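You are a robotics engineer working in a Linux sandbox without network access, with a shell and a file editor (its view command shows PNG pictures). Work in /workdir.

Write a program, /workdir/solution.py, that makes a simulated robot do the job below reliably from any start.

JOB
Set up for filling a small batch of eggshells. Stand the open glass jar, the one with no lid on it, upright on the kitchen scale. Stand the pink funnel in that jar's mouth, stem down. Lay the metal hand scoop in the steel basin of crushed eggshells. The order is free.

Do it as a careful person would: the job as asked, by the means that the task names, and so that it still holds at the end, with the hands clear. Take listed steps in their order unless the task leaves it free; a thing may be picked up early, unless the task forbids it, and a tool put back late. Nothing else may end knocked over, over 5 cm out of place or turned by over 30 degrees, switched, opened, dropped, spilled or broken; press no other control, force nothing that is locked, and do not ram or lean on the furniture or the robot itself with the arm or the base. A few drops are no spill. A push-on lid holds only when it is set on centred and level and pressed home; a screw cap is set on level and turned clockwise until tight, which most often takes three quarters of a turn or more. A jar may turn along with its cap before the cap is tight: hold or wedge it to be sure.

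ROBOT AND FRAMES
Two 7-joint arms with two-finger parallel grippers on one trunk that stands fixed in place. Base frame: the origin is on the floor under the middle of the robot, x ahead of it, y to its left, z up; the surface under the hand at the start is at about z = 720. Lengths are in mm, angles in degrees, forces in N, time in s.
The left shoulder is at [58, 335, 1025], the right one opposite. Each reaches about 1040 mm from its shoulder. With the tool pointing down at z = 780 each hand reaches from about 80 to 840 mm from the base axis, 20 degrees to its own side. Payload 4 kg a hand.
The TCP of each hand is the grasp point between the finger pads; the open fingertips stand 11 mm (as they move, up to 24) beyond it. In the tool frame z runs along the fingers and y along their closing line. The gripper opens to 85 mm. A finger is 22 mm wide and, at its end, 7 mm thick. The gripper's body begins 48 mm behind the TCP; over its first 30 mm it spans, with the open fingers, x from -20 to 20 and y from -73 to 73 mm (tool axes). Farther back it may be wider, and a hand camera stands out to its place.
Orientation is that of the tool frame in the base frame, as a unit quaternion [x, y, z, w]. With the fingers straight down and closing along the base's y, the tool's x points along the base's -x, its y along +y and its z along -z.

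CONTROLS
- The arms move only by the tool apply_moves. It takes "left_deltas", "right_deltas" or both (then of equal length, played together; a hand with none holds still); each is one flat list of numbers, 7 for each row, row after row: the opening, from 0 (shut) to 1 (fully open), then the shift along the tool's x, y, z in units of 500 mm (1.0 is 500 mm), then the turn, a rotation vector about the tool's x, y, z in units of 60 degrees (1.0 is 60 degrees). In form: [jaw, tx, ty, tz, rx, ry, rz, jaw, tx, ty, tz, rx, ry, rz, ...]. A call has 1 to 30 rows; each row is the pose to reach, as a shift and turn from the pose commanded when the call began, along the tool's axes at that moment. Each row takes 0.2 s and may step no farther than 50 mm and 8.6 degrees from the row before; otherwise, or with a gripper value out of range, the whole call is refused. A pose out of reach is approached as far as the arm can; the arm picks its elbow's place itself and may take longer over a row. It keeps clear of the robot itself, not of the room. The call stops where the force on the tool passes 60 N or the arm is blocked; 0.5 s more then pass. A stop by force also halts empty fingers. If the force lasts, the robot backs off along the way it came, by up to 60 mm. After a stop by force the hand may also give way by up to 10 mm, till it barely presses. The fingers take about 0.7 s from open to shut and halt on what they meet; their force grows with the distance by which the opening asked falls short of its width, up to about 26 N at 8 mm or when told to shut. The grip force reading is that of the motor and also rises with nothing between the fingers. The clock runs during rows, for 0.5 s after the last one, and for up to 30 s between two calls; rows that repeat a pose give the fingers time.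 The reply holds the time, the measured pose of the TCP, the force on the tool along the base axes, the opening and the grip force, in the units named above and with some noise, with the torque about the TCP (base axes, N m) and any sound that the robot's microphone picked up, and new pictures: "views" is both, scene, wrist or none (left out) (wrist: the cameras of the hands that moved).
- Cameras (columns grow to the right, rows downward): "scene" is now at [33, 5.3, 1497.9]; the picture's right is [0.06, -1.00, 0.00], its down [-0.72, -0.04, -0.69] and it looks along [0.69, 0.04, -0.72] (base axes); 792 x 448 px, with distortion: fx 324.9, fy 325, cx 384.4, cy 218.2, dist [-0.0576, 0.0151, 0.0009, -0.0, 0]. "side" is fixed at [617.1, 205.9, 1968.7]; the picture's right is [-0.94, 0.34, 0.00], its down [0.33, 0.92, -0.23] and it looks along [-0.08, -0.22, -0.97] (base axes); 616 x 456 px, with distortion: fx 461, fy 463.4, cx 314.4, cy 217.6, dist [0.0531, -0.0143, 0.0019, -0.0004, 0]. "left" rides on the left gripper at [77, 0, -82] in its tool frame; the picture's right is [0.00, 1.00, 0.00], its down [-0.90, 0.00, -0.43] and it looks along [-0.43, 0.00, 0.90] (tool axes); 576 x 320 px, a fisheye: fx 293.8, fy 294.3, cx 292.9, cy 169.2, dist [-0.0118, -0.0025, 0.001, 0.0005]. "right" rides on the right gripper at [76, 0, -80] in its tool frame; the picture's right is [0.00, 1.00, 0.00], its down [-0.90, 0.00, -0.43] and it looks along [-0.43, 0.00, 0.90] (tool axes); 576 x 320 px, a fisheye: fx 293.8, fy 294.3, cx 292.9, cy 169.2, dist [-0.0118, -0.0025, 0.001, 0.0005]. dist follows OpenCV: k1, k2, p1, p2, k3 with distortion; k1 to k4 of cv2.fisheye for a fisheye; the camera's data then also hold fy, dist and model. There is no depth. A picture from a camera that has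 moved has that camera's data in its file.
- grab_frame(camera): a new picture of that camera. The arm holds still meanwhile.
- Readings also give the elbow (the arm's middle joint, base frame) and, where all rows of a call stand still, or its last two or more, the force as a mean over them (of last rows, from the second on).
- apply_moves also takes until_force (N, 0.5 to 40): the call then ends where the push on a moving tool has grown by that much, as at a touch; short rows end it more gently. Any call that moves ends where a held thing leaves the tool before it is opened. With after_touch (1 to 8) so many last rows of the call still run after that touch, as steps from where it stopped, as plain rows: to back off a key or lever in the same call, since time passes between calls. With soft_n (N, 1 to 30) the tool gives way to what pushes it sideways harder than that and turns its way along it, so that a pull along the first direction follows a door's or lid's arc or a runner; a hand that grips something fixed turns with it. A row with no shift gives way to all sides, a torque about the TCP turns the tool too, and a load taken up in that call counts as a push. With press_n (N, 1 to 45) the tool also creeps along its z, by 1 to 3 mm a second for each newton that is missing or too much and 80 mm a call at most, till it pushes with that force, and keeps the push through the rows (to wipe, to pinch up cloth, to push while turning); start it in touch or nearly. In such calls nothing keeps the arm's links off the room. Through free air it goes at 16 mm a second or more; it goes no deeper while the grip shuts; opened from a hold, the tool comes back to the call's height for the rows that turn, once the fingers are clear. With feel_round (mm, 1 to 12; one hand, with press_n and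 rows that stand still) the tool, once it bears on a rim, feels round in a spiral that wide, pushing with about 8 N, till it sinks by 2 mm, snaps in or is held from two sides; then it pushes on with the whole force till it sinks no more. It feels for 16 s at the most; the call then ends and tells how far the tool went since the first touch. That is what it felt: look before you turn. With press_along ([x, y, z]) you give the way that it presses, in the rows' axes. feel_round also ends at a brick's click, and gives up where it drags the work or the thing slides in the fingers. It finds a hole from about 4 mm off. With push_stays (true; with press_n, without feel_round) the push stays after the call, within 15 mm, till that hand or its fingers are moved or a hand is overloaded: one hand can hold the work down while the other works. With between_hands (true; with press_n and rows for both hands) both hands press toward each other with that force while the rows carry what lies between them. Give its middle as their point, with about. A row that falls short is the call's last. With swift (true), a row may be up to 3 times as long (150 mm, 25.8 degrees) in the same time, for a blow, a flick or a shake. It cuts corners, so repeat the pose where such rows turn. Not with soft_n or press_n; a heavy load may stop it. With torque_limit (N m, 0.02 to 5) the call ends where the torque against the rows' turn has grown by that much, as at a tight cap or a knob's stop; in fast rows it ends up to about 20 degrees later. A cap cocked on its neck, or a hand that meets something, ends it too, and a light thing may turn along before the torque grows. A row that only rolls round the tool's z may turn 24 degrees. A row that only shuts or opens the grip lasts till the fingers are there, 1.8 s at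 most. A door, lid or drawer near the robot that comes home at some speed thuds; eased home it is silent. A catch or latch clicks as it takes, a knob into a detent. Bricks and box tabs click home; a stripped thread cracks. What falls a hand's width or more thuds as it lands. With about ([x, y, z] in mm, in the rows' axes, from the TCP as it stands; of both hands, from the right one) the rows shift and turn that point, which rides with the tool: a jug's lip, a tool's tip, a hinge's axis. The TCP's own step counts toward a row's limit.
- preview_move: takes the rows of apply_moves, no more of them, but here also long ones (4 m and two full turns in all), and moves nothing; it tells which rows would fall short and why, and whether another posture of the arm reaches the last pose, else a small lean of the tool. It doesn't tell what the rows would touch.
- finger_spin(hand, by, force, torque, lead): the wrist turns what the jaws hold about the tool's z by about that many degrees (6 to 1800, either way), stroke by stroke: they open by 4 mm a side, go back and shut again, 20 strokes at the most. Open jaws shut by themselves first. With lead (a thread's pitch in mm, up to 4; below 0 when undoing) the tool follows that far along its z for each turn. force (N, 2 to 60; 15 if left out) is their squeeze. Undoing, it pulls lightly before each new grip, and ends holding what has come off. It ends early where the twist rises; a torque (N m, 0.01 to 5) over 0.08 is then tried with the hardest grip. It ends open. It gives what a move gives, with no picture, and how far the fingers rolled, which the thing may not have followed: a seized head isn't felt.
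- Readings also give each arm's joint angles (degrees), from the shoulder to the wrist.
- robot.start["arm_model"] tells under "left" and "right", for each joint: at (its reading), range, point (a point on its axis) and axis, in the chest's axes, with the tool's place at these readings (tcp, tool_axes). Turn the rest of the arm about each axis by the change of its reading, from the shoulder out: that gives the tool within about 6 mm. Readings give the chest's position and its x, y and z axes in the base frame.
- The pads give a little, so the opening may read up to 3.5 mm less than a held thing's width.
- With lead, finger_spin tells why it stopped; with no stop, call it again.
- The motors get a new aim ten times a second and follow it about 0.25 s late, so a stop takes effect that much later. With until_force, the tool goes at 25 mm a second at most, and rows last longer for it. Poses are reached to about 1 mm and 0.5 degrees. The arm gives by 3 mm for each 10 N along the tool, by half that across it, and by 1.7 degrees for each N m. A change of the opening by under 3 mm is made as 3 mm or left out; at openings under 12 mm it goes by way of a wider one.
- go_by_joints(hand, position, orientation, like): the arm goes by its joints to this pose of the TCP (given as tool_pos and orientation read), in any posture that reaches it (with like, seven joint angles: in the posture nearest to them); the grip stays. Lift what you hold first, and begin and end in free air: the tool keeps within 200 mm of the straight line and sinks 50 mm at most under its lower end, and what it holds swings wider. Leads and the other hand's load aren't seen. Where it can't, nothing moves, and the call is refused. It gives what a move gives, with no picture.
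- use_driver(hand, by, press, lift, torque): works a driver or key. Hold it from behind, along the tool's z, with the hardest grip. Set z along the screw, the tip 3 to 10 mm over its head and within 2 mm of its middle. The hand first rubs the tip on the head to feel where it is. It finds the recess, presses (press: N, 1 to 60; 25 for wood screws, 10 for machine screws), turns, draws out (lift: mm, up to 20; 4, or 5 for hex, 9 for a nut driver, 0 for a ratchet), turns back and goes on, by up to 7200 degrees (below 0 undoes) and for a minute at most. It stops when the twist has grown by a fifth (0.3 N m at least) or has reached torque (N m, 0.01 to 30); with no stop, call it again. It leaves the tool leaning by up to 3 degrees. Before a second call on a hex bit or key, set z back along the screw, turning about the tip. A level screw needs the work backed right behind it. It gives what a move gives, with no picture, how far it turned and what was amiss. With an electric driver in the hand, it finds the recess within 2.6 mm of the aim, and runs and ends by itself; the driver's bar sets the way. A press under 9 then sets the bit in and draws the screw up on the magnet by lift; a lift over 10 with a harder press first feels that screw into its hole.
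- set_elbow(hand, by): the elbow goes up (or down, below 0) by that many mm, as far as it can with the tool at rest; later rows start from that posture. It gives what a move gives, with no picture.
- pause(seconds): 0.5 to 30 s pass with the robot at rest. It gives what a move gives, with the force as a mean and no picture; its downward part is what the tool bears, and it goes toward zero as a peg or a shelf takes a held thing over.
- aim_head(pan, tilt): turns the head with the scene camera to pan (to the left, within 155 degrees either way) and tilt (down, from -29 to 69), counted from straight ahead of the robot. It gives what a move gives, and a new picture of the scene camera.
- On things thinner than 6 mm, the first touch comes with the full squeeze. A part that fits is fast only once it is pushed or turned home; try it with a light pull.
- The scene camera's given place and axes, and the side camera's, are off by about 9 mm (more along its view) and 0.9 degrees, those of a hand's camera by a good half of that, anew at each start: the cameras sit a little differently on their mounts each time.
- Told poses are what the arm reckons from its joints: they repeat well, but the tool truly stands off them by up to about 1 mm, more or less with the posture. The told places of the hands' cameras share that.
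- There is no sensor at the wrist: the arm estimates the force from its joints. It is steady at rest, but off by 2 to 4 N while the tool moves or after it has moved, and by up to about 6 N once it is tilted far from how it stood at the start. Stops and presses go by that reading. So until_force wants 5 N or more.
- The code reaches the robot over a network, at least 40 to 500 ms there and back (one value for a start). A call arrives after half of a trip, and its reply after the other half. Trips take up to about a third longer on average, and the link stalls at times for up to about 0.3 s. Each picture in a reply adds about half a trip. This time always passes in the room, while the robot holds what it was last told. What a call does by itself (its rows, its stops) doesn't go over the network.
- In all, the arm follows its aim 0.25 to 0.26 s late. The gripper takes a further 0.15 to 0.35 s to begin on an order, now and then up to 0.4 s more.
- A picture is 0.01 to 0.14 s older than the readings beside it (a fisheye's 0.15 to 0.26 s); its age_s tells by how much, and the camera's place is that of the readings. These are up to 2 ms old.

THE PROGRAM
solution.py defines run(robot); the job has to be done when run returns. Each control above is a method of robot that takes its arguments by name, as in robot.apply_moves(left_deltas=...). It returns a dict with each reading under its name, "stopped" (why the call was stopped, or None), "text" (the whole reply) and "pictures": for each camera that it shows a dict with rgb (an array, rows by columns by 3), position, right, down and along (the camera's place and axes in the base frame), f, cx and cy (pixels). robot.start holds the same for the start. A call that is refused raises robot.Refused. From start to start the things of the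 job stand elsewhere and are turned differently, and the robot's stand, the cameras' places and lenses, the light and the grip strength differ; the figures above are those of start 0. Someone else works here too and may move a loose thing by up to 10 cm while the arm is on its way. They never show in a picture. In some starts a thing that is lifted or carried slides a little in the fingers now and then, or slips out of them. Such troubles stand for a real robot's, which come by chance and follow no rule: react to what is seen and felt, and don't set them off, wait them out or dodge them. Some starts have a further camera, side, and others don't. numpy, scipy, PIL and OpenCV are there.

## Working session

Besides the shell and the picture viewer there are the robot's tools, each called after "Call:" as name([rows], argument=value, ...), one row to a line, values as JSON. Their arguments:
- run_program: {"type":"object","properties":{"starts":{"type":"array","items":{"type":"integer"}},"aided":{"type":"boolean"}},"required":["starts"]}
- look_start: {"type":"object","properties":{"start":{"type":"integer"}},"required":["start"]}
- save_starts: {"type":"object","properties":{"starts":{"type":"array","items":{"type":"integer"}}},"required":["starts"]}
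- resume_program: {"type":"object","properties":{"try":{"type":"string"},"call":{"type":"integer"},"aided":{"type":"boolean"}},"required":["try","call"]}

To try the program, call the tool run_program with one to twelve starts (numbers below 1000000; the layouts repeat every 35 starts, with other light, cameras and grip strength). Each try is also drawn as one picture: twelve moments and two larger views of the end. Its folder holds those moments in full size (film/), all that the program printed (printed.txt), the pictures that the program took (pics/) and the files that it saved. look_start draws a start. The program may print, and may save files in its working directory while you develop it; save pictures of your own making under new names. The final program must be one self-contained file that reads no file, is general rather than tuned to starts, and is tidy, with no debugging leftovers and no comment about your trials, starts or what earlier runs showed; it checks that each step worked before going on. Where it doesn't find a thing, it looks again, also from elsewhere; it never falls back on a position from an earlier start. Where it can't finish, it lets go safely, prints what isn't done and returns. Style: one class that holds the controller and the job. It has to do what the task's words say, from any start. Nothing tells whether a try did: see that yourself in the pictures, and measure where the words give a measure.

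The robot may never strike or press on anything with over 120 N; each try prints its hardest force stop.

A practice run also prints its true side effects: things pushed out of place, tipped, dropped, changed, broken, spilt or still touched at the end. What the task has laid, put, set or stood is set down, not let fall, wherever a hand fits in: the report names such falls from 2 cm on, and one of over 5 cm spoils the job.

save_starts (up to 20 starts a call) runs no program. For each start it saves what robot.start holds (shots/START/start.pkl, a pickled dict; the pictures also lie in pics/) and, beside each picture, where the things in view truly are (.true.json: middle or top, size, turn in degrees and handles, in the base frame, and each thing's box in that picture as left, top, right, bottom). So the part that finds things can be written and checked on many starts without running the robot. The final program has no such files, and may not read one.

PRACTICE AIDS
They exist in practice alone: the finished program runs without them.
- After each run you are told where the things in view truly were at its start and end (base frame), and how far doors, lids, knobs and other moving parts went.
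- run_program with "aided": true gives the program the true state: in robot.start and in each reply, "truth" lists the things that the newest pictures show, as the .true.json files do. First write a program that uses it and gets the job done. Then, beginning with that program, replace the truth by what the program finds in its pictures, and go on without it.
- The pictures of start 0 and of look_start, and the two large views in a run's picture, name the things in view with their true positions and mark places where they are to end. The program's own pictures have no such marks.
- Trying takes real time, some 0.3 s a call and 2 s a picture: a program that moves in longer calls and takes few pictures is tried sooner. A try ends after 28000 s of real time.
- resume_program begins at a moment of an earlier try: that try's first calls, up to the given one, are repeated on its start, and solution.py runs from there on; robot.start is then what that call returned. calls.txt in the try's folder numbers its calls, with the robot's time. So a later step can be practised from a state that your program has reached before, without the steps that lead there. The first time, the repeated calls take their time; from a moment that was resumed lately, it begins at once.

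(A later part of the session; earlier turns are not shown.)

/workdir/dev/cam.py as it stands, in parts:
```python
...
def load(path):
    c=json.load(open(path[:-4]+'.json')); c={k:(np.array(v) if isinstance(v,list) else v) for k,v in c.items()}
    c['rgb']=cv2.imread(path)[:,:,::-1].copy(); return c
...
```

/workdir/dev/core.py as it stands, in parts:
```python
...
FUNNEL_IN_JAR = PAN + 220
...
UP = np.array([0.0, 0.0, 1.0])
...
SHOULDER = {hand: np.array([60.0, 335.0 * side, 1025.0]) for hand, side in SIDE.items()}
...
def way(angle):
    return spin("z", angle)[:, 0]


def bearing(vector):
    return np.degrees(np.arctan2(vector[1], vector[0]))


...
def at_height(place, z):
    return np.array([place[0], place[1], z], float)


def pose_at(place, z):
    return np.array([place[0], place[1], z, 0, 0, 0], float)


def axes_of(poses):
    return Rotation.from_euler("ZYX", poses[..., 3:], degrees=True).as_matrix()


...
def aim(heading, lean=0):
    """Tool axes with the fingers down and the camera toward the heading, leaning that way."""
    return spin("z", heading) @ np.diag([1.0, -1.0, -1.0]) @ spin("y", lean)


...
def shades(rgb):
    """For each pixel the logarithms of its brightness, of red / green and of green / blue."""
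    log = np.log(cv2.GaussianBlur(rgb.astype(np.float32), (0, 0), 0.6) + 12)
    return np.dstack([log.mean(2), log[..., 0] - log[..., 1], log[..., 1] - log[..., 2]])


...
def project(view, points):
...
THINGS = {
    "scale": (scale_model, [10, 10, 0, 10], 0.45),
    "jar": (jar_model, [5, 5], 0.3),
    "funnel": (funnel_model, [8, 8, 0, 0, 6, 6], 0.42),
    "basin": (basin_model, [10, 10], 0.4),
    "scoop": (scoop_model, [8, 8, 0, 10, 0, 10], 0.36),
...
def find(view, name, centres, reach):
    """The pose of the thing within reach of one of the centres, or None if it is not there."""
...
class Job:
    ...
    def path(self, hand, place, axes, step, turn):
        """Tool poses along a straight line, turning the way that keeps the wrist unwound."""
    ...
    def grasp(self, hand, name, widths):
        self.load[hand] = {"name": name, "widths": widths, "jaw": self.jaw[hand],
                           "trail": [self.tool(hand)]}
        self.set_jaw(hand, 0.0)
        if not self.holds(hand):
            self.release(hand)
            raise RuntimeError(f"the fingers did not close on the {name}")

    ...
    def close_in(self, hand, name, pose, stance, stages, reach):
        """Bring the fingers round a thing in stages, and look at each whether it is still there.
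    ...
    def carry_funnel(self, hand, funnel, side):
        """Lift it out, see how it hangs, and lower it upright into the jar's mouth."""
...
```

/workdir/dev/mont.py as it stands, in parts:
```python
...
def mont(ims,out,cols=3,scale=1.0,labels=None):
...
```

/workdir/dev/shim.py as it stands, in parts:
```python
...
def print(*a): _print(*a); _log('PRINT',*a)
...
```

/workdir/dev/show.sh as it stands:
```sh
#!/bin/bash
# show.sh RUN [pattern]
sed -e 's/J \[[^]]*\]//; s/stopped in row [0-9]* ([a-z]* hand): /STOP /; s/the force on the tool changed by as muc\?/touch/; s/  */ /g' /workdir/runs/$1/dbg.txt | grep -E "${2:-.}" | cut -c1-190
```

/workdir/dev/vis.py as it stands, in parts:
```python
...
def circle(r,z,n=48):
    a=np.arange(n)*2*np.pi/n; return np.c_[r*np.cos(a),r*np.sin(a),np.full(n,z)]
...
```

```bash
cd /workdir && dev/show.sh 013_start1 | tail -75
```

```text
 [29] t63.0 r to [ 594. -99. 1008.] err [0.2 0.6 0.4] F [-0.4, -0.6, 0.5] o 84.7 
 [30] t66.3 r to [ 330. -450. 1100.] err [ 0.5 -0.6 0.7] F [-0.6, -1.0, 0.7] o 84.7 
FIND [31] jar radi [598.3 -99.4 738. 0. 0. 0. ] 0.37 [598.0, -98.0, 817.0] 123.0 0
LEFT ['funnel', 'scoop']
FIND [32] funnel radi [515.8 122.5 904. 0. 0. 0. ] 0.56 [510.0, 108.0, 834.0] -90.0 0
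 [33] t73.4 r to [ 493. 99. 1050.] err [-0.7 0.5 -0.8] F [-1.2, -0.8, 2.1] o 84.7 
FIND [34] funnel fish [510.2 121. 904. 0. 0. 0. ] 0.61 [510.0, 108.0, 834.0] -90.0 0
 [36] t78.5 r to [ 464. 74. 1012.] err [-0.3 -0.7 0. ] F [-0.8, 0.4, 0.8] o 25.9 
FIND [37] funnel fish [511.5 119. 904. 0. -0.9 -1.3] 0.79 [510.0, 108.0, 834.0] -90.0 0
 [38] t83.0 r to [465. 72. 952.] err [-0.3 0.6 0.3] F [-1.4, -0.5, 1.5] o 25.9 5 
FIND [39] funnel fish [504.2 115.2 904. 0. -4.1 0. ] 0.72 [510.0, 108.0, 834.0] -90.0 0
PRINT Trouble: the funnel is no longer where it was.
 [40] t85.2 r to [465. 73. 993.] err [-0.1 -0.3 0.1] F [-0.6, -0.1, 1.6] o 25.9 
 [41] t86.3 r to [ 465. 73. 1008.] err [ 0.3 -0.1 0.4] F [-2.1, -0.2, 0.6] o 25.9 
 [42] t90.2 r to [ 330. -450. 1100.] err [-2.8 0.1 -1.2] F [-1.3, 0.4, 1.9] o 84.7 
FIND [43] jar radi [598.3 -99.4 738. 0. 0. 0. ] 0.38 [598.0, -98.0, 817.0] 123.0 0
LEFT ['funnel', 'scoop']
FIND [44] funnel radi [515.5 122.2 904. 0. 0. 0. ] 0.56 [510.0, 108.0, 834.0] -90.0 0
 [45] t97.2 r to [ 493. 98. 1050.] err [-1.5 1.1 -1.4] F [0.2, -1.4, 0.8] o 84.7 
FIND [46] funnel fish [510.5 120.8 904. 0. 0. 0. ] 0.60 [510.0, 108.0, 834.0] -90.0 0
 [48] t102.5 r to [ 464. 74. 1012.] err [ 0.7 -0.8 -0.1] F [-1.4, -0.1, 1.2] o 25.2 
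FIND [49] funnel fish [511. 119.2 904. 0. -1.7 -1.5] 0.78 [510.0, 108.0, 834.0] -90.0 0
 [50] t107.1 r to [464. 73. 952.] err [ 0.3 -0. 0.3] F [-2.3, -0.2, 1.4] o 25.2 5 
FIND [51] funnel fish [510.8 117.8 904. 0. -1.1 -1.1] 0.73 [510.0, 108.0, 834.0] -90.0 0
 [52] t110.8 r to [464. 71. 912.] err [-0.5 -0.1 -0.2] F [-1.0, 0.5, 0.5] o 25.2 5 
FIND [53] funnel fish [513.5 120. 904. 0. 2.1 -1.3] 0.71 [510.0, 108.0, 834.0] -90.0 0
 [54] jaw right 0.0 4.8 17.3 HELD [ 44.6 33.2 -79.8] 1 762.0
 [55] t115.3 r to [464. 71. 954.] err [-0.4 -0.4 -1.9] F [-3.0, -0.4, 1.5] o 4.3 HELD [ 41. 31.6 -82.1] 4 792.0
 [56] t118.1 r to [ 464. 71. 1049.] err [ 0.2 -0.5 0. ] F [-1.7, -1.1, 1.2] o 4.3 HELD [ 40.4 31.7 -83. ] 5 888.0
 [57] t120.0 r to [ 489. 5. 1070.] err [-0.2 -0.2 -0.2] F [-1.4, 0.3, 0.6] o 4.3 HELD [ 40.4 32. -82.8] 5 909.0
 [58] t123.0 r to [ 538. -126. 1070.] err [0.2 0. 0.7] F [-2.3, 0.8, 0.6] o 4.3 HELD [ 51.2 14.9 -81.7] 4 912.0
FIND [59] jar radi [598.9 -99.5 738. 0. 0. 0. ] 0.39 [598.0, -98.0, 817.0] 123.0 0
HANG [ 597. -99.4 1055.4 0. 4. 0. ] mid [592.1 -99.4 985. ] [ 593.7 -100.5 989. ] 4
 [61] t126.3 r to [ 538. -126. 1070.] err [-0.3 -0.3 0.3] F [-2.9, 0.0, 0.2] o 4.3 HELD [ 56.5 14.8 -78.3] 0 921.0
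 [63] t132.2 r to [ 538. -126. 989.] err [-0.6 -0.6 -0.4] F [-0.5, -0.8, 0.0] o 4.3 5 HELD [ 55.8 15.1 -78.6] 0 839.0
 [64] t135.2 r to [ 538. -126. 969.] err [0.1 0.5 0.5] F [-0.8, 0.1, 1.6] o 4.3 5 HELD [ 56.1 15. -78.5] 0 820.0
 [65] jaw right 0.3 25.9 0.0
 [66] t139.1 r to [ 538. -125. 1009.] err [-0.2 -0.2 0.2] F [-1.5, -0.2, 1.3] o 25.9 
 [67] t140.4 r to [ 538. -125. 1058.] err [0. 0. 0.3] F [-0.7, -0.4, 0.0] o 25.9 
FIND [68] funnel fish [594.5 -95.5 958. 0. 2.6 -6.6] 0.53 [593.0, -110.0, 888.0] -113.0 2
 [69] t143.9 r to [ 330. -450. 1100.] err [-0.7 0.3 -0.2] F [-0.1, -1.1, 0.6] o 85.2 
FIND [70] funnel radi [594.7 -99.7 958. 0. 0. 0. ] 0.62 [593.0, -110.0, 888.0] -113.0 2
LEFT ['scoop']
FIND [72] basin radi [805.3 198.4 720. 0. 0. 0. ] 0.66 [800.0, 200.0, 773.0] -90.0 0
 [73] t152.1 l to [ 774. 203. 1010.] err [0. 0.3 0. ] F [-0.2, 0.4, -1.0] o 85.2 
FIND [74] basin fish [806.2 200.9 720. 0. 0. 0. ] 0.60 [800.0, 200.0, 773.0] -90.0 0
 [75] t156.5 l to [ 330. 450. 1100.] err [-0.3 -0.1 -0.1] F [-0.6, 0.9, 1.2] o 85.2 
FIND [76] scoop radi [368.5 212.8 745. -77.8 0. 0. ] 0.70 [363.0, 206.0, 741.0] -78.0 0
 [77] t162.5 l to [416. 193. 980.] err [ 0.2 0.4 -1.1] F [-1.9, 0.8, -1.0] o 85.2 
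FIND [78] scoop fish [371. 207.5 745. -80.6 0. 0. ] 0.65 [363.0, 206.0, 741.0] -78.0 0
 [79] t168.3 l to [379. 161. 939.] err [0.6 0.6 0.6] F [-0.8, 1.2, 0.9] o 51.1 
FIND [80] scoop fish [362.2 208. 745. -77.8 0. 12.8] 0.45 [363.0, 206.0, 741.0] -78.0 0
 [82] t175.1 l to [372. 162. 849.] err [-0.3 -0.2 0.2] F [-1.5, 0.9, 0.5] o 51.1 5 
FIND [83] scoop fish [363.5 205.5 745. -77.5 0. 10. ] 0.55 [363.0, 206.0, 741.0] -78.0 0
 [84] t179.3 l to [374. 160. 794.] err [-0.1 0.8 0.4] F [-2.6, 0.7, -0.1] o 51.1 5 
FIND [85] scoop fish [364.8 203.8 745. -77.2 0. 10. ] 0.57 [363.0, 206.0, 741.0] -78.0 0
 [86] t183.1 l to [375. 158. 749.] err [ 0.3 -0.4 0.1] F [-1.8, 2.3, 0.5] o 51.1 5 
 [87] jaw left 0.33 28.3 0.0
 [88] t187.9 l to [371. 174. 749.] err [-0. 0.1 -0.4] F [-1.1, -1.4, -0.4] o 28.3 5 
 [89] jaw left 0.0 17.5 19.6 HELD [-9.4 34.4 -7.7] 0 720.0
 [90] t191.6 l to [371. 175. 779.] err [-0.3 -0.2 0.1] F [-1.3, 2.1, -1.5] o 17.5 HELD [-10.1 33.6 -8.8] 0 749.0
 [91] t194.4 l to [371. 175. 946.] err [-0.3 -0.2 0.1] F [-1.0, 2.0, -1.9] o 17.5 HELD [-10.1 33.6 -8.1] 0 916.0
 [92] t198.5 l to [608. 369. 946.] err [0.2 0.8 0.4] F [-0.7, 1.8, -1.3] o 17.5 HELD [-9.8 34.5 -8.4] 1 916.0
 [94] t207.0 l to [608. 369. 946.] err [-0.4 -0.8 -0.5] F [-1.0, 1.7, -1.1] o 17.5 HELD [ -3.2 -34.9 -10.5] 4 907.0
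 [95] t209.8 l to [731. 256. 946.] err [ 0.4 0.1 -0.4] F [-2.2, 0.3, -1.3] o 17.5 HELD [ -3.5 -34.7 -10.6] 4 906.0
 [96] t211.7 l to [739. 254. 905.] err [ 0.2 -0.2 -0.2] F [-1.7, -0.1, -1.8] o 17.5 HELD [ -3.7 -35.5 -9.8] 4 865.0
 [98] t219.4 l to [739. 254. 796.] err [ 0.6 -0.2 42.2] F [-2.5, 1.7, 4.2] o 16.8 5 STOP touch HELD [ -4.1 -35.5 -4.2] 11 794.0
 [99] jaw left 0.5 43.2 0.0
 [100] t223.9 l to [739. 254. 879.] err [ 0.3 -0.5 -2.4] F [-1.4, 0.5, -1.8] o 43.2 
 [101] t226.1 l to [ 708. 261. 1008.] err [ 0.3 -0.6 0. ] F [-1.4, 0.1, -0.1] o 43.2 
 [102] t230.7 l to [ 330. 450. 1100.] err [0.4 0. 1.7] F [-0.7, 1.2, -1.0] o 85.2 
FIND [103] funnel radi [594.7 -99.7 958. 0. 0. 0. ] 0.62 [593.0, -110.0, 888.0] -113.0 2
LEFT []
PRINT Done.
mount {'left': array([ -0. , 0.4, -11.8]), 'right': array([ 1.6, 4.8, -0. ])} head [6.9 8.8 0. ] time 231.9
```

```bash
cd /workdir/dev && cat > ov.py <<'EOF'
"""ov.py out RUN:call ...  overlays the fits"""
import sys,pickle; from core import *; import core; from mont import mont
def views(run): return pickle.load(open(f'/workdir/runs/{run}/views.pkl','rb'))
def draw(v,name,p,sc=1.3,crop=None):
    im=cv2.resize(v['rgb'][:,:,::-1],None,fx=sc,fy=sc,interpolation=cv2.INTER_CUBIC)
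    for w,cue,rows in getattr(core,name)(0)[1:]:
        for u in project(v,rows.mean(0)@axes_of(p).T+p[:3]): cv2.circle(im,tuple(int(round((x+.5)*sc-.5)) for x in u),1,(0,255,0),-1)
    if crop:
        c=(project(v,p[:3]+[0,0,crop[2]])*sc).astype(int); x=np.clip(c[0]-crop[0]//2,0,im.shape[1]-crop[0]); y=np.clip(c[1]-crop[1]//2,0,im.shape[0]-crop[1]); im=im[y:y+crop[1],x:x+crop[0]]
    return im
if __name__=='__main__':
    ims=[];L=[]
    for a in sys.argv[1:]:
        r,n=a.split(':')
        for k,name,v,p,s,t in views(r):
            if k==int(n):
                ims.append(draw(v,name,p,1.2) if v['model']=='fisheye' else draw(v,name,p,3,(690,384,60))); L.append(f'{a} {s:.2f}')
    mont(ims,'/tmp/m.png',2,labels=L)
EOF
python ov.py 013_start1:39 013_start1:68 013_start1:31 013_start1:80
```

```text
(no output)
```

View /tmp/m.png

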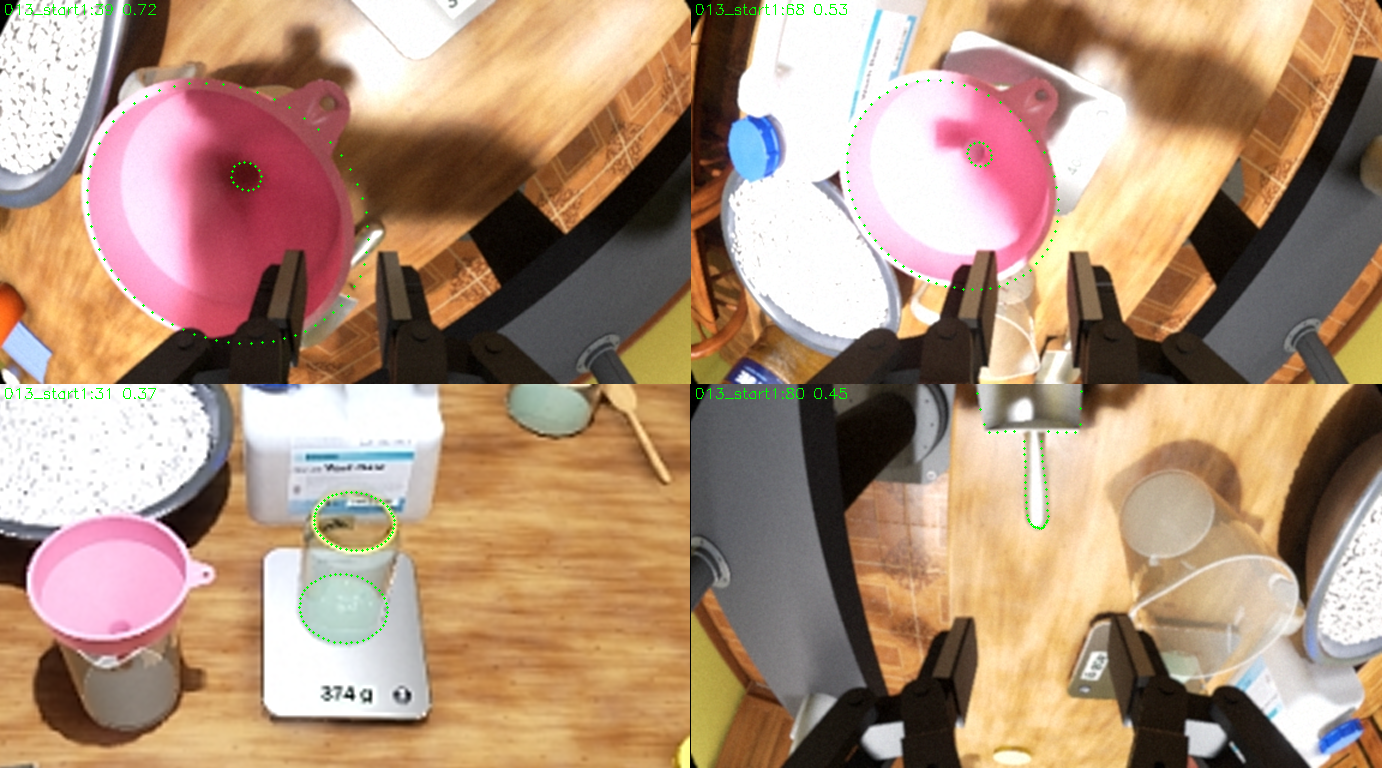

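```bash
cd /workdir/dev && cat > ed.py <<'EOF'
class Ed:
    def __init__(s,f='/workdir/dev/core.py'): s.f=f; s.s=open(f).read()
    def rep(s,a,b,n=1):
        assert s.s.count(a)==n,(a,s.s.count(a)); s.s=s.s.replace(a,b)
    def between(s,a,b,new):
        i=s.s.index(a); j=s.s.index(b,i); s.s=s.s[:i]+new+s.s[j:]
    def save(s):
        open(s.f,'w').write(s.s); import ast
        t=open('/workdir/dev/core.py').read()+open('/workdir/dev/shim.py').read(); ast.parse(t); open('/workdir/solution.py','w').write(t)
EOF
cat > t5.py <<'EOF'
from ov import *; import time
np.set_printoptions(precision=1,suppress=True,linewidth=200)
THINGS['funnel']=(funnel_model,[8,8,8,0,6,6],0.42)
for k,name,v,p,s,t in views('013_start1'):
    if name=='funnel_model' and v['model']=='fisheye':
        v['shades']=shades(v['rgb']); t0=time.time()
        print(k,p,find(v,'funnel',pose_at(p,p[2]),[16,16,8,0,18,18]),time.time()-t0)
EOF
python t5.py
```

```text
34 [510.2 121.  904.    0.    0.    0. ] [508.8 116.8 895.    0.    6.4  10.7] 0.3677103519439697
37 [511.5 119.  904.    0.   -0.9  -1.3] [511.5 119.  904.    0.   -0.9  -1.3] 0.34460926055908203
39 [504.2 115.2 904.    0.   -4.1   0. ] [507.5 121.2 900.    0.   -2.6  -0.9] 0.39254117012023926
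46 [510.5 120.8 904.    0.    0.    0. ] [505.5 121.5 896.    0.   -6.6  -8.6] 0.3846852779388428
49 [511.  119.2 904.    0.   -1.7  -1.5] [510.  119.8 898.2   0.    0.9   1.5] 0.30063748359680176
51 [510.8 117.8 904.    0.   -1.1  -1.1] [510.8 117.8 903.8   0.   -1.1  -0.9] 0.29195427894592285
53 [513.5 120.  904.    0.    2.1  -1.3] [510.5 120.2 899.5   0.   -0.2   2.8] 0.2709987163543701
68 [594.5 -95.5 958.    0.    2.6  -6.6] [596.7 -94.5 949.2   0.   -1.1  -3.2] 0.24273252487182617
```

```bash
cd /workdir/dev && python - <<'EOF'
from ed import Ed
e=Ed()
e.rep('"funnel": (funnel_model, [8, 8, 0, 0, 6, 6], 0.42)','"funnel": (funnel_model, [8, 8, 8, 0, 6, 6], 0.42)')
e.rep('''
        def stance(funnel):
            axes = axes_of(funnel)
            return funnel[:3] + axes @ (66 * way(side) + 8 * UP), axes @ aim(side + 90)

        self.jaw[hand] = 0.3
        funnel = self.close_in(hand, "funnel", funnel, stance,
                               [(100, 30), (40, 7), (0, 9)], [16, 16, 0, 0, 18, 18])
        self.grasp(hand, "funnel", (1.5, 10))
        self.carry_funnel(hand, funnel, side)
''','''        rim, reach = funnel[2], [16, 16, 8, 0, 18, 18]

        def stance(funnel):
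            axes = axes_of(funnel)
            return at_height(funnel, rim) + axes @ (66 * way(side) + 8 * UP), axes @ aim(side + 90)

        self.jaw[hand] = 0.3
        funnel = self.close_in(hand, "funnel", funnel, stance, [(100, 30), (40, 9), (0, 10)], reach)
        self.grasp(hand, "funnel", (1.5, 10))
        self.carry_funnel(hand, at_height(funnel, rim), side)
''')
e.rep('''pose_at(self.jar, FUNNEL_IN_JAR),
                      [16, 16, 0, 0, 18, 18])''','''pose_at(self.jar, FUNNEL_IN_JAR), reach)''')
e.rep("place, axes = funnel[:3] + 66 * way(side), aim(side + 90)","place, axes = funnel + 66 * way(side), aim(side + 90)")
e.rep("- bearing(funnel[:3] - SHOULDER[hand]))\n        above","- bearing(funnel - SHOULDER[hand]))\n        above")
e.save()
EOF
cat > rep.py <<'EOF'
"""rep.py PREFIX : compact report of runs"""
import sys,glob,re,os,numpy as np
for d in sorted(glob.glob(f'/workdir/runs/{sys.argv[1]}*')):
    if not os.path.exists(d+'/dbg.txt'): continue
    L=open(d+'/dbg.txt').read().splitlines(); sc={}
    for l in L:
        m=re.match(r'FIND \[(\d+)\] (\w+) (\w+) \[([^]]*)\] (-?[\d.]+)',l)
        if m: sc.setdefault(m[2][:3]+m[3][0],[]).append(m[5].replace('0.','.'))
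    held=[(l.split()[2],float(l.split()[-2])) for l in L if 'HELD' in l and ' to ' in l and 'touch' not in l and 'force on the tool' not in l]
    print(os.path.basename(d),'|',' '.join(f"{k}:{''.join(v)}" for k,v in sc.items()),'| tilt',{h:max(t for a,t in held if a==h) for h in {a for a,_ in held}})
EOF
```

```text
(no output)
```

Call:
run_program(starts=[7,19,24,29,15,3,13,21], aided=true)

```text
start 7: the program ran to its end; ended at 221 s after 105 calls; force stops 0; side effects: none; picture: runs/014_start7/film.png
truly, at the start (base frame, mm): strained jar middle [549.0, -522.0, 799.0], turned -153.0 degrees; kitchen scale pan top [548.0, -150.0, 738.0], turned -90.0 degrees; funnel middle [460.0, 58.0, 834.0], turned -90.0 degrees; hand scoop middle [359.0, 325.0, 741.0], turned 123.0 degrees; steel basin middle [750.0, 150.0, 773.0], turned -90.0 degrees; measuring jug middle [475.0, 70.0, 792.0], turned 0.0 degrees; kitchen scale tare button middle [444.0, -205.0, 739.0], slid to -0.0 (shut 0.0, open 2.0); kitchen scale middle [530.0, -150.0, 729.0], turned -90.0 degrees; blue canister cap middle [758.0, -74.0, 907.0], turned -87.0 degrees
truly, at the end (base frame, mm): strained jar middle [553.0, -153.0, 817.0], turned -112.0 degrees; kitchen scale pan top [548.0, -150.0, 738.0], turned -90.0 degrees; funnel middle [548.0, -163.0, 887.0], turned -116.0 degrees; hand scoop middle [679.0, 179.0, 843.0], turned 72.0 degrees; steel basin middle [750.0, 150.0, 773.0], turned -90.0 degrees; lid middle [370.0, -510.0, 727.0], turned -90.0 degrees
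truly, parts that move: kitchen scale tare button slides from 0 (shut) to 2 (open) mm: -0 at the start, -0 to -0 on the way, -0 at the end
Trouble: the scoop is no longer where it was.
Done.

start 19: the program ran to its end; ended at 213 s after 107 calls; force stops 0; side effects: none; picture: runs/014_start19/film.png
truly, at the start (base frame, mm): strained jar middle [658.0, -371.0, 799.0], turned -16.0 degrees; kitchen scale pan top [548.0, -100.0, 738.0], turned -90.0 degrees; funnel middle [460.0, 108.0, 834.0], turned -90.0 degrees; hand scoop middle [339.0, 332.0, 741.0], turned -146.0 degrees; steel basin middle [750.0, 200.0, 773.0], turned -90.0 degrees; measuring jug middle [475.0, 120.0, 792.0], turned 0.0 degrees; kitchen scale tare button middle [444.0, -155.0, 739.0], slid to -0.0 (shut 0.0, open 2.0); blue canister cap middle [758.0, -24.0, 907.0], turned -87.0 degrees; kitchen scale middle [530.0, -100.0, 729.0], turned -90.0 degrees
truly, at the end (base frame, mm): strained jar middle [550.0, -101.0, 817.0], turned 11.0 degrees; kitchen scale pan top [548.0, -100.0, 738.0], turned -90.0 degrees; funnel middle [547.0, -112.0, 888.0], turned -115.0 degrees; hand scoop middle [677.0, 218.0, 842.0], turned 77.0 degrees; steel basin middle [750.0, 200.0, 773.0], turned -90.0 degrees; lid middle [370.0, -460.0, 727.0], turned -90.0 degrees
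truly, parts that move: kitchen scale tare button slides from 0 (shut) to 2 (open) mm: -0 at the start, -0 to -0 on the way, -0 at the end
Trouble: the jar slipped from the fingers.
Done.

start 24: the program ran to its end; ended at 261 s after 131 calls; force stops 0; side effects: none; picture: runs/014_start24/film.png
truly, at the start (base frame, mm): strained jar middle [709.0, -256.0, 799.0], turned 142.0 degrees; kitchen scale pan top [548.0, -50.0, 738.0], turned -90.0 degrees; funnel middle [460.0, 158.0, 834.0], turned -90.0 degrees; hand scoop middle [370.0, 476.0, 741.0], turned 13.0 degrees; steel basin middle [750.0, 250.0, 773.0], turned -90.0 degrees; kitchen scale tare button middle [444.0, -105.0, 739.0], slid to -0.0 (shut 0.0, open 2.0); measuring jug middle [475.0, 170.0, 792.0], turned 0.0 degrees; kitchen scale middle [530.0, -50.0, 729.0], turned -90.0 degrees; blue canister cap middle [758.0, 26.0, 907.0], turned -87.0 degrees; plastic canister middle [762.0, -50.0, 819.0], turned -87.0 degrees
truly, at the end (base frame, mm): strained jar middle [550.0, -48.0, 817.0], turned 165.0 degrees; kitchen scale pan top [548.0, -50.0, 738.0], turned -90.0 degrees; funnel middle [543.0, -56.0, 888.0], turned -116.0 degrees; hand scoop middle [671.0, 264.0, 843.0], turned 78.0 degrees; steel basin middle [750.0, 250.0, 773.0], turned -90.0 degrees; lid middle [370.0, -410.0, 727.0], turned -90.0 degrees; measuring jug middle [476.0, 170.0, 792.0], turned -3.0 degrees
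truly, parts that move: kitchen scale tare button slides from 0 (shut) to 2 (open) mm: -0 at the start, -0 to -0 on the way, -0 at the end
Trouble: the scoop slipped from the fingers.
Trouble: the scoop slipped from the fingers.
Done.

start 29: the program ran to its end; ended at 198 s after 99 calls; force stops 0; side effects: none; picture: runs/014_start29/film.png
truly, at the start (base frame, mm): strained jar middle [335.0, -194.0, 799.0], turned -164.0 degrees; kitchen scale pan top [548.0, -50.0, 738.0], turned -90.0 degrees; funnel middle [460.0, 158.0, 834.0], turned -90.0 degrees; hand scoop middle [352.0, 552.0, 741.0], turned -174.0 degrees; steel basin middle [750.0, 250.0, 773.0], turned -90.0 degrees; kitchen scale tare button middle [444.0, -105.0, 739.0], slid to -0.0 (shut 0.0, open 2.0); blue canister cap middle [758.0, 26.0, 907.0], turned -87.0 degrees; kitchen scale middle [530.0, -50.0, 729.0], turned -90.0 degrees; measuring jug middle [475.0, 170.0, 792.0], turned 0.0 degrees; plastic canister middle [762.0, -50.0, 819.0], turned -87.0 degrees
truly, at the end (base frame, mm): strained jar middle [553.0, -49.0, 817.0], turned -143.0 degrees; kitchen scale pan top [548.0, -50.0, 738.0], turned -90.0 degrees; funnel middle [549.0, -55.0, 887.0], turned -116.0 degrees; hand scoop middle [660.0, 266.0, 846.0], turned 79.0 degrees; steel basin middle [750.0, 250.0, 773.0], turned -90.0 degrees; lid middle [370.0, -410.0, 727.0], turned -90.0 degrees; measuring jug middle [476.0, 169.0, 792.0], turned -2.0 degrees
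truly, parts that move: kitchen scale tare button slides from 0 (shut) to 2 (open) mm: -0 at the start, -0 to -0 on the way, -0 at the end
Trouble: the jar is no longer where it was.
Done.

start 15: the program ran to its end; ended at 304 s after 143 calls; force stops 0; side effects: none; picture: runs/014_start15/film.png
truly, at the start (base frame, mm): strained jar middle [318.0, -202.0, 799.0], turned 109.0 degrees; kitchen scale pan top [548.0, -50.0, 738.0], turned -90.0 degrees; funnel middle [460.0, 158.0, 834.0], turned -90.0 degrees; hand scoop middle [369.0, 470.0, 741.0], turned -100.0 degrees; steel basin middle [750.0, 250.0, 773.0], turned -90.0 degrees; measuring jug middle [475.0, 170.0, 792.0], turned 0.0 degrees; kitchen scale tare button middle [444.0, -105.0, 739.0], slid to -0.0 (shut 0.0, open 2.0)
truly, at the end (base frame, mm): strained jar middle [553.0, -52.0, 817.0], turned 112.0 degrees; kitchen scale pan top [548.0, -50.0, 738.0], turned -90.0 degrees; funnel middle [551.0, -60.0, 887.0], turned -116.0 degrees; hand scoop middle [295.0, 490.0, 741.0], turned -121.0 degrees; steel basin middle [750.0, 250.0, 773.0], turned -90.0 degrees; lid middle [370.0, -410.0, 727.0], turned -90.0 degrees; measuring jug middle [475.0, 170.0, 792.0], turned -1.0 degrees
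truly, parts that move: kitchen scale tare button slides from 0 (shut) to 2 (open) mm: -0 at the start, -0 to -0 on the way, -0 at the end
Trouble: the scoop is no longer where it was.
Trouble: the scoop is no longer where it was.
Trouble: the scoop is no longer where it was.
Trouble: the scoop is no longer where it was.
Trouble: the scoop is no longer where it was.
Trouble: the scoop is no longer where it was.
Not done: the scoop is not in the basin.

start 3: the program ran to its end; ended at 184 s after 89 calls; force stops 0; side effects: none; picture: runs/014_start3/film.png
truly, at the start (base frame, mm): strained jar middle [581.0, -321.0, 799.0], turned -65.0 degrees; kitchen scale pan top [598.0, -100.0, 738.0], turned -90.0 degrees; funnel middle [510.0, 108.0, 834.0], turned -90.0 degrees; hand scoop middle [381.0, 445.0, 741.0], turned -78.0 degrees; steel basin middle [800.0, 200.0, 773.0], turned -90.0 degrees; measuring jug middle [525.0, 120.0, 792.0], turned 0.0 degrees
truly, at the end (base frame, mm): strained jar middle [597.0, -103.0, 817.0], turned -43.0 degrees; kitchen scale pan top [598.0, -100.0, 738.0], turned -90.0 degrees; funnel middle [594.0, -115.0, 888.0], turned -106.0 degrees; hand scoop middle [731.0, 233.0, 842.0], turned -112.0 degrees; steel basin middle [800.0, 200.0, 773.0], turned -90.0 degrees; lid middle [420.0, -460.0, 727.0], turned -90.0 degrees
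truly, parts that move: kitchen scale tare button slides from 0 (shut) to 2 (open) mm: -0 at the start, -0 to -0 on the way, -0 at the end
Done.

start 13: the program ran to its end; ended at 180 s after 91 calls; force stops 0; side effects: none; picture: runs/014_start13/film.png
truly, at the start (base frame, mm): strained jar middle [619.0, -293.0, 799.0], turned 23.0 degrees; kitchen scale pan top [598.0, -100.0, 738.0], turned -90.0 degrees; funnel middle [510.0, 108.0, 834.0], turned -90.0 degrees; hand scoop middle [495.0, 365.0, 741.0], turned 135.0 degrees; steel basin middle [800.0, 200.0, 773.0], turned -90.0 degrees; measuring jug middle [525.0, 120.0, 792.0], turned 0.0 degrees; kitchen scale tare button middle [494.0, -155.0, 739.0], slid to -0.0 (shut 0.0, open 2.0); kitchen scale middle [580.0, -100.0, 729.0], turned -90.0 degrees; blue canister cap middle [808.0, -24.0, 907.0], turned -87.0 degrees
truly, at the end (base frame, mm): strained jar middle [598.0, -100.0, 817.0], turned 42.0 degrees; kitchen scale pan top [598.0, -100.0, 738.0], turned -90.0 degrees; funnel middle [593.0, -112.0, 888.0], turned -115.0 degrees; hand scoop middle [716.0, 199.0, 845.0], turned 91.0 degrees; steel basin middle [800.0, 200.0, 773.0], turned -90.0 degrees; lid middle [420.0, -460.0, 727.0], turned -90.0 degrees
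truly, parts that move: kitchen scale tare button slides from 0 (shut) to 2 (open) mm: -0 at the start, -0 to -0 on the way, -0 at the end
Done.

start 21: the program ran to its end; ended at 213 s after 90 calls; force stops 0; side effects: none; picture: runs/014_start21/film.png
truly, at the start (base frame, mm): strained jar middle [720.0, -342.0, 799.0], turned -77.0 degrees; kitchen scale pan top [598.0, -150.0, 738.0], turned -90.0 degrees; funnel middle [510.0, 58.0, 834.0], turned -90.0 degrees; hand scoop middle [401.0, 416.0, 741.0], turned -121.0 degrees; steel basin middle [800.0, 150.0, 773.0], turned -90.0 degrees; measuring jug middle [525.0, 70.0, 792.0], turned 0.0 degrees
truly, at the end (base frame, mm): strained jar middle [598.0, -151.0, 817.0], turned -57.0 degrees; kitchen scale pan top [598.0, -150.0, 738.0], turned -90.0 degrees; funnel middle [592.0, -163.0, 888.0], turned -114.0 degrees; hand scoop middle [719.0, 180.0, 841.0], turned 73.0 degrees; steel basin middle [800.0, 150.0, 773.0], turned -90.0 degrees; lid middle [420.0, -510.0, 727.0], turned -90.0 degrees
truly, parts that move: kitchen scale tare button slides from 0 (shut) to 2 (open) mm: -0 at the start, -0 to -0 on the way, -0 at the end
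Done.
```

```bash
cd /workdir && python dev/rep.py 014
```

```text
014_start13 | scar:.75.74 scaf:.66 jarr:.20.60.40.45 jarf:.58.69.67.63.66 funr:.66.60.60 funf:.59.79.76.76.65 basr:.69 basf:.62 scor:.68 scof:.66.64.63.61 | tilt {'r': 4.0, 'l': 5.0}
014_start15 | scar:.77.77 scaf:.73 jarr:.21.62.58.53 jarf:.69.70.70.69.68 funr:.65.57.57.56.57.57.56.57 funf:.75.81.77.77.75 basr:.70 basf:.66 scor:.73.69.69.70.70.69 scof:.70.46.62.24.65.52.58.60.64.51.59.59.65.53.59.59.65.51.58.64.51.59.59 | tilt {'r': 6.0}
014_start19 | scar:.71.71 scaf:.63 jarr:.16.54.16.53.39.34 jarf:.60.60.59.57.58.61.56.57.62 funr:.61.55.55 funf:.58.81.73.74.61 basr:.64 basf:.61 scor:.71 scof:.68.50.62.60 | tilt {'r': 4.0, 'l': 9.0}
014_start21 | scar:.65.65 scaf:.67 jarr:.12.51.51.42 jarf:.69.69.73.67.62 funr:.65.50.50 funf:.73.81.76.76.68 basr:.51 basf:.62 scor:.73 scof:.67.74.72.58 | tilt {'r': 4.0, 'l': 2.0}
014_start24 | scar:.74.74 scaf:.66 jarr:.15.55.43.35 jarf:.65.71.72.70.63 funr:.57.52.53.52.53 funf:.65.80.75.76.67 basr:.64 basf:.61 scor:.73.70.71 scof:.62.73.76.71.62.71.74.72.60.71.73.71 | tilt {'r': 4.0, 'l': 22.0}
014_start29 | scar:.75.74 scaf:.67 jarr:.16.56.15.57.46.39 jarf:.61.67.02.52.61.59.60.68 funr:.63.52.52 funf:.68.79.73.71.74 basr:.70 basf:.65 scor:.67 scof:.68.65.68.64 | tilt {'r': 6.0, 'l': 2.0}
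014_start3 | scar:.77.77 scaf:.66 jarr:.18.63.39.39 jarf:.70.64.59.57.68 funr:.54.54.53 funf:.60.80.76.75.66 basr:.72 basf:.64 scor:.74 scof:.66.71.70.62 | tilt {'r': 5.0, 'l': 5.0}
014_start7 | scar:.74.74 scaf:.70 jarr:.11.64.56.53 jarf:.71.66.66.64.66 funr:.66.48.48.48 funf:.73.79.72.74.66 basr:.58 basf:.64 scor:.70.73 scof:.67.61.58.27.68.70.70.69 | tilt {'r': 4.0, 'l': 21.0}
```

```bash
cd /workdir && dev/show.sh 014_start15 "scoop| l to" | sed -n 3,22p; echo; dev/show.sh 014_start24 " l to.*HELD|jaw left|PRINT"; echo;  dev/show.sh 014_start7 " l to.*HELD|jaw left"; echo; dev/show.sh 014_start29 "funnel| r to.*HELD|HANG" | tail -20
```

```text
LEFT ['scoop']
 [59] t133.2 l to [ 720. 250. 1010.] err [-0.3 -1.3 -0.1] F [-1.8, -1.4, 1.1] o 85.2 
 [61] t137.7 l to [ 330. 450. 1100.] err [-0.9 0. -1.8] F [-1.1, -2.5, 0.3] o 85.2 
FIND [62] scoop radi [ 375.2 480. 745. -100.9 0. 0. ] 0.73 [369.0, 470.0, 741.0] -100.0 0
 [63] t142.7 l to [422. 501. 980.] err [ 0. -0.5 -0.9] F [-1.6, -1.8, 0.2] o 85.2 
FIND [64] scoop fish [ 372.2 468.2 745. -101.2 0. 0. ] 0.70 [369.0, 470.0, 741.0] -100.0 0
 [65] t147.0 l to [363. 422. 939.] err [-0.2 0.2 0.9] F [-0.1, -0.3, 0.1] o 51.1 
FIND [66] scoop fish [ 368.8 469.5 745. -100.3 0. 15.6] 0.46 [369.0, 470.0, 741.0] -100.0 0
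 [68] t153.9 l to [360. 423. 849.] err [-0.3 0.4 0.1] F [-0.1, -0.7, 0.4] o 51.1 5 
FIND [69] scoop fish [ 370.2 468. 745. -100.3 0. 9.4] 0.62 [369.0, 470.0, 741.0] -100.0 0
 [70] t158.3 l to [362. 422. 794.] err [-0.1 0.3 0.3] F [-0.2, -0.6, -1.7] o 51.1 5 
FIND [71] scoop fish [ 346.8 479.2 745. -112.8 0. 2.5] 0.24 [295.0, 490.0, 741.0] -121.0 0
PRINT Trouble: the scoop is no longer where it was.
 [72] t160.6 l to [362. 422. 834.] err [ 0.1 -0.6 -0.2] F [0.0, -0.7, -0.6] o 51.1 
 [73] t163.1 l to [ 362. 422. 1008.] err [0.4 0.2 0.4] F [-0.6, -0.8, -0.3] o 51.1 
 [74] t165.8 l to [ 330. 450. 1100.] err [-0.2 0.1 -0.7] F [-0.8, -0.8, 0.0] o 85.2 
LEFT ['scoop']
FIND [76] scoop radi [ 301. 501.5 745. -121.9 0. 0. ] 0.69 [295.0, 490.0, 741.0] -121.0 0
 [77] t172.4 l to [344. 530. 980.] err [ 0.3 -0.3 -0.5] F [-0.7, -1.2, 0.9] o 85.2 
FIND [78] scoop fish [ 298.5 490.5 745. -121.2 0. 0. ] 0.65 [295.0, 490.0, 741.0] -121.0 0

 [74] jaw left 0.33 28.4 0.0
 [76] jaw left 0.0 18.0 23.7 HELD [-35.7 -10.9 -8.3] 1 719.0
 [77] t152.6 l to [393. 483. 779.] err [ 0.6 -0.3 -0.7] F [-0.7, -0.2, -1.2] o 18.0 HELD [-36.3 -10.6 -8.6] 1 748.0
 [78] t154.2 l to [393. 483. 946.] err [ 0.5 -0.1 -68.3] F [-1.0, -0.8, 1.0] o 0.0 STOP the held thing left the tool; the comman HELD [ -9.2 -8.8 -136.7] 17 711.0
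PRINT Trouble: the scoop slipped from the fingers.
 [79] jaw left 0.5 42.5 0.1
 [95] jaw left 0.33 28.4 0.1
 [97] jaw left 0.0 18.0 23.7 HELD [-36.4 -7. -8.7] 22 708.0
 [98] t191.2 l to [407. 482. 780.] err [-0.3 -0.2 0. ] F [-2.1, 0.1, -0.7] o 18.0 HELD [-36.1 -7.8 -8.7] 22 738.0
 [99] t192.5 l to [407. 482. 946.] err [ 0.2 -0.1 -91.7] F [-1.9, 0.4, -0.6] o 0.0 STOP the held thing left the tool; the comman HELD [ -23.6 -4.9 -113.3] 22 708.0
PRINT Trouble: the scoop slipped from the fingers.
 [100] jaw left 0.5 42.8 0.0
 [116] jaw left 0.33 28.1 0.1
 [118] jaw left 0.0 18.0 23.6 HELD [-37.2 -5.5 -7.8] 22 708.0
 [119] t230.3 l to [406. 482. 779.] err [-0.5 0. 0.5] F [0.0, -1.3, -1.5] o 18.0 HELD [-36.7 -5.5 -7.3] 22 739.0
 [120] t232.9 l to [406. 482. 946.] err [ 1.4 0.3 -0.2] F [-1.0, -0.6, -0.6] o 18.0 HELD [-37.6 -5.8 -7.8] 22 905.0
 [121] t235.3 l to [543. 406. 946.] err [-0.1 0.3 -1. ] F [-0.8, -1.8, 0.7] o 18.0 HELD [-36.8 -6.2 -8. ] 22 904.0
 [122] t238.7 l to [543. 406. 946.] err [-0.2 -0.2 0.4] F [-1.7, -0.4, -0.9] o 18.0 HELD [ -2.7 -37.7 -7.4] 22 905.0
 [123] t241.3 l to [680. 298. 946.] err [ 0.2 -0. -0.2] F [-2.5, 0.1, 0.1] o 18.0 HELD [ -3. -37.1 -7.8] 22 905.0
 [124] t243.1 l to [680. 298. 905.] err [0.6 0.4 0.5] F [-3.1, -0.9, -0.3] o 18.0 HELD [ -3.4 -37.5 -7.5] 22 864.0
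 [126] t250.7 l to [680. 298. 796.] err [-0.2 0.7 39.9] F [-2.5, -0.9, 4.9] o 18.0 5 STOP touch HELD [ -2.6 -36.8 -1.9] 23 778.0
 [127] jaw left 0.5 42.5 0.1
PRINT Done.

 [90] jaw left 0.33 28.5 0.1
 [92] jaw left 0.0 18.3 44.1 HELD [ 8.7 -32. -7.8] 21 709.0
 [93] t189.7 l to [448. 343. 779.] err [0.8 0.4 0.4] F [-1.8, -0.4, -2.2] o 18.3 HELD [ 8.9 -32.4 -7.2] 21 739.0
 [94] t192.4 l to [448. 343. 946.] err [-0.2 -0.1 -0.8] F [-0.2, -0.5, -1.4] o 18.3 HELD [ 7.9 -31.9 -7.2] 21 905.0
 [95] t194.7 l to [568. 335. 946.] err [-0.1 0.1 0.3] F [-1.6, -1.1, -2.4] o 18.3 HELD [ 8.8 -31.4 -7.3] 21 906.0
 [96] t196.6 l to [568. 335. 946.] err [-0.1 -0.9 -0.7] F [-1.6, 0.1, -0.3] o 18.3 HELD [ -6.2 -32.4 -7.3] 21 905.0
 [97] t199.2 l to [690. 210. 946.] err [-0. 0.2 -0.2] F [-0.8, 0.2, -1.4] o 18.3 HELD [ -6.5 -31.5 -7.8] 21 905.0
 [98] t201.1 l to [690. 210. 905.] err [-0. 0.2 0.2] F [-1.6, 0.8, -1.7] o 18.3 HELD [ -6.5 -32.5 -7.2] 21 865.0
 [100] t208.4 l to [690. 210. 796.] err [ 1.1 -0.7 47.1] F [-1.6, -0.1, 3.9] o 17.9 5 STOP touch HELD [ -6.6 -32.6 -6.1] 21 800.0
 [101] jaw left 0.5 42.9 0.1

 [32] t59.7 r to [ 349. -270. 917.] err [ 0.1 -0.5 -1. ] F [0.1, -0.1, -6.3] o 74.1 HELD [ -1.2 -0.2 -78.3] 0 759.0
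 [33] t63.5 r to [551. -51. 917.] err [ 1.3 -1. -0.6] F [0.2, -0.7, -4.6] o 73.1 HELD [ -1.9 -0.3 -82.7] 0 755.0
 [34] t66.5 r to [551. -51. 888.] err [ 1.1 -0.3 11.2] F [0.2, 0.2, -1.9] o 73.1 5 STOP touch HELD [ -1.7 0. -82.5] 0 738.0
LEFT ['funnel', 'scoop']
FIND [42] funnel radi [454.5 166.2 904. 0. 0. 0. ] 0.63 [460.0, 158.0, 834.0] -90.0 0
FIND [44] funnel fish [462.8 170.5 904. 0. 0. 0. ] 0.68 [460.0, 158.0, 834.0] -90.0 0
FIND [47] funnel fish [460.2 169.2 900.8 0. -1.1 -0.9] 0.79 [460.0, 158.0, 834.0] -90.0 0
FIND [49] funnel fish [460.8 168.8 902.5 0. -0.4 -0.8] 0.73 [460.0, 158.0, 834.0] -90.0 0
FIND [51] funnel fish [461.5 169.8 903. 0. 1.1 -0.4] 0.71 [460.0, 158.0, 834.0] -90.0 0
 [53] t99.4 r to [420. 117. 954.] err [-0. -0.4 -1.7] F [-0.7, -0.7, -1.7] o 3.7 HELD [ 38.4 33.3 -82.3] 4 792.0
 [54] t102.0 r to [ 420. 117. 1049.] err [ 0.4 0.3 -0.5] F [-0.8, -0.5, -1.3] o 3.7 HELD [ 38. 33.6 -82.5] 4 887.0
 [55] t103.8 r to [ 444. 50. 1070.] err [ 0.4 -0.5 0. ] F [-1.5, 1.9, 0.0] o 3.7 HELD [ 38.2 33.6 -83. ] 4 908.0
 [56] t106.8 r to [ 494. -85. 1070.] err [-0.2 -0.1 -0.2] F [1.0, 1.2, 1.0] o 3.7 HELD [ 48.1 17.7 -82.8] 4 910.0
HANG [ 549.8 -52.3 1057.6 0. 4. -6. ] mid [544.9 -59.7 987.6] [546.7 -56.5 987. ] 4
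 [59] t110.2 r to [ 495. -85. 1070.] err [ 0.4 -0.1 0. ] F [-0.8, 0.2, -0.6] o 3.7 HELD [ 53. 26.8 -77. ] 5 915.0
 [61] t116.0 r to [495. -85. 983.] err [ 0.1 0.1 -0.4] F [-2.4, -1.3, -0.6] o 2.4 5 HELD [ 52.3 27.6 -80.6] 5 823.0
 [62] t118.9 r to [495. -85. 963.] err [0. 0.5 2.1] F [-1.2, -0.6, 2.8] o 2.7 5 HELD [ 54.4 29.2 -78.1] 6 807.0
FIND [66] funnel fish [549.2 -49.7 951.5 0. -4.5 2.4] 0.74 [549.0, -55.0, 887.0] -116.0 6
FIND [68] funnel radi [562. -49. 958. 0. 0. 0.] 0.52 [549.0, -55.0, 887.0] -116.0 6
FIND [99] funnel radi [562. -49. 958. 0. 0. 0.] 0.52 [549.0, -55.0, 887.0] -116.0 6
```

```bash
cd /workdir && dev/show.sh 014_start15 "scoop| l to" | sed -n 22,42p; cd dev; python ov.py 014_start15:80 014_start15:83 014_start15:85 014_start15:76
```

```text
FIND [78] scoop fish [ 298.5 490.5 745. -121.2 0. 0. ] 0.65 [295.0, 490.0, 741.0] -121.0 0
 [79] t175.8 l to [274. 450. 939.] err [-0. 0.3 -0.1] F [0.7, -0.5, 0.0] o 51.1 
FIND [80] scoop fish [ 294.2 489.2 745. -120. 0. 21.9] 0.52 [295.0, 490.0, 741.0] -121.0 0
 [82] t182.8 l to [271. 449. 849.] err [-0.2 0.9 0.3] F [0.5, -0.7, -0.8] o 51.1 5 
FIND [83] scoop fish [ 296. 488.5 745. -121.6 0. 9.1] 0.58 [295.0, 490.0, 741.0] -121.0 0
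 [84] t187.2 l to [271. 448. 794.] err [ 0.2 -0.2 0. ] F [0.2, 0.0, -1.0] o 51.1 5 
FIND [85] scoop fish [ 293.8 481.2 745. -123.1 0. -10. ] 0.60 [295.0, 490.0, 741.0] -121.0 0
PRINT Trouble: the scoop is no longer where it was.
 [86] t189.6 l to [272. 448. 834.] err [ 0.2 -0.2 -0.3] F [0.5, 0.3, -2.1] o 51.1 
 [87] t192.0 l to [ 272. 448. 1008.] err [-1.1 -0.4 0.3] F [0.2, -0.9, -0.4] o 51.1 
 [88] t194.4 l to [ 330. 450. 1100.] err [ 0.1 0.1 -0.1] F [0.0, -1.7, 0.9] o 85.2 
LEFT ['scoop']
FIND [90] scoop radi [ 300.8 501.2 745. -121.9 0. 0. ] 0.69 [295.0, 490.0, 741.0] -121.0 0
 [91] t200.5 l to [343. 530. 980.] err [-1. -0. -0.2] F [0.0, -1.5, 1.2] o 85.2 
FIND [92] scoop fish [ 299.5 491. 745. -120.9 0. 0. ] 0.64 [295.0, 490.0, 741.0] -121.0 0
 [93] t204.0 l to [275. 451. 939.] err [ 1.2 -0.4 0. ] F [0.6, -0.6, -1.1] o 51.1 
FIND [94] scoop fish [ 295.2 490. 745. -120.3 0. 16.6] 0.51 [295.0, 490.0, 741.0] -121.0 0
 [96] t211.0 l to [272. 449. 849.] err [ 0.6 -0.3 -0.3] F [0.5, -0.6, -0.6] o 51.1 5 
FIND [97] scoop fish [ 296. 488.5 745. -120.9 0. 10.6] 0.59 [295.0, 490.0, 741.0] -121.0 0
 [98] t215.3 l to [272. 448. 794.] err [-0.1 -0.3 0.2] F [1.0, 0.0, 0.0] o 51.1 5 
FIND [99] scoop fish [ 289.5 476.2 745. -121.6 0. 1.9] 0.59 [295.0, 490.0, 741.0] -121.0 0
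```

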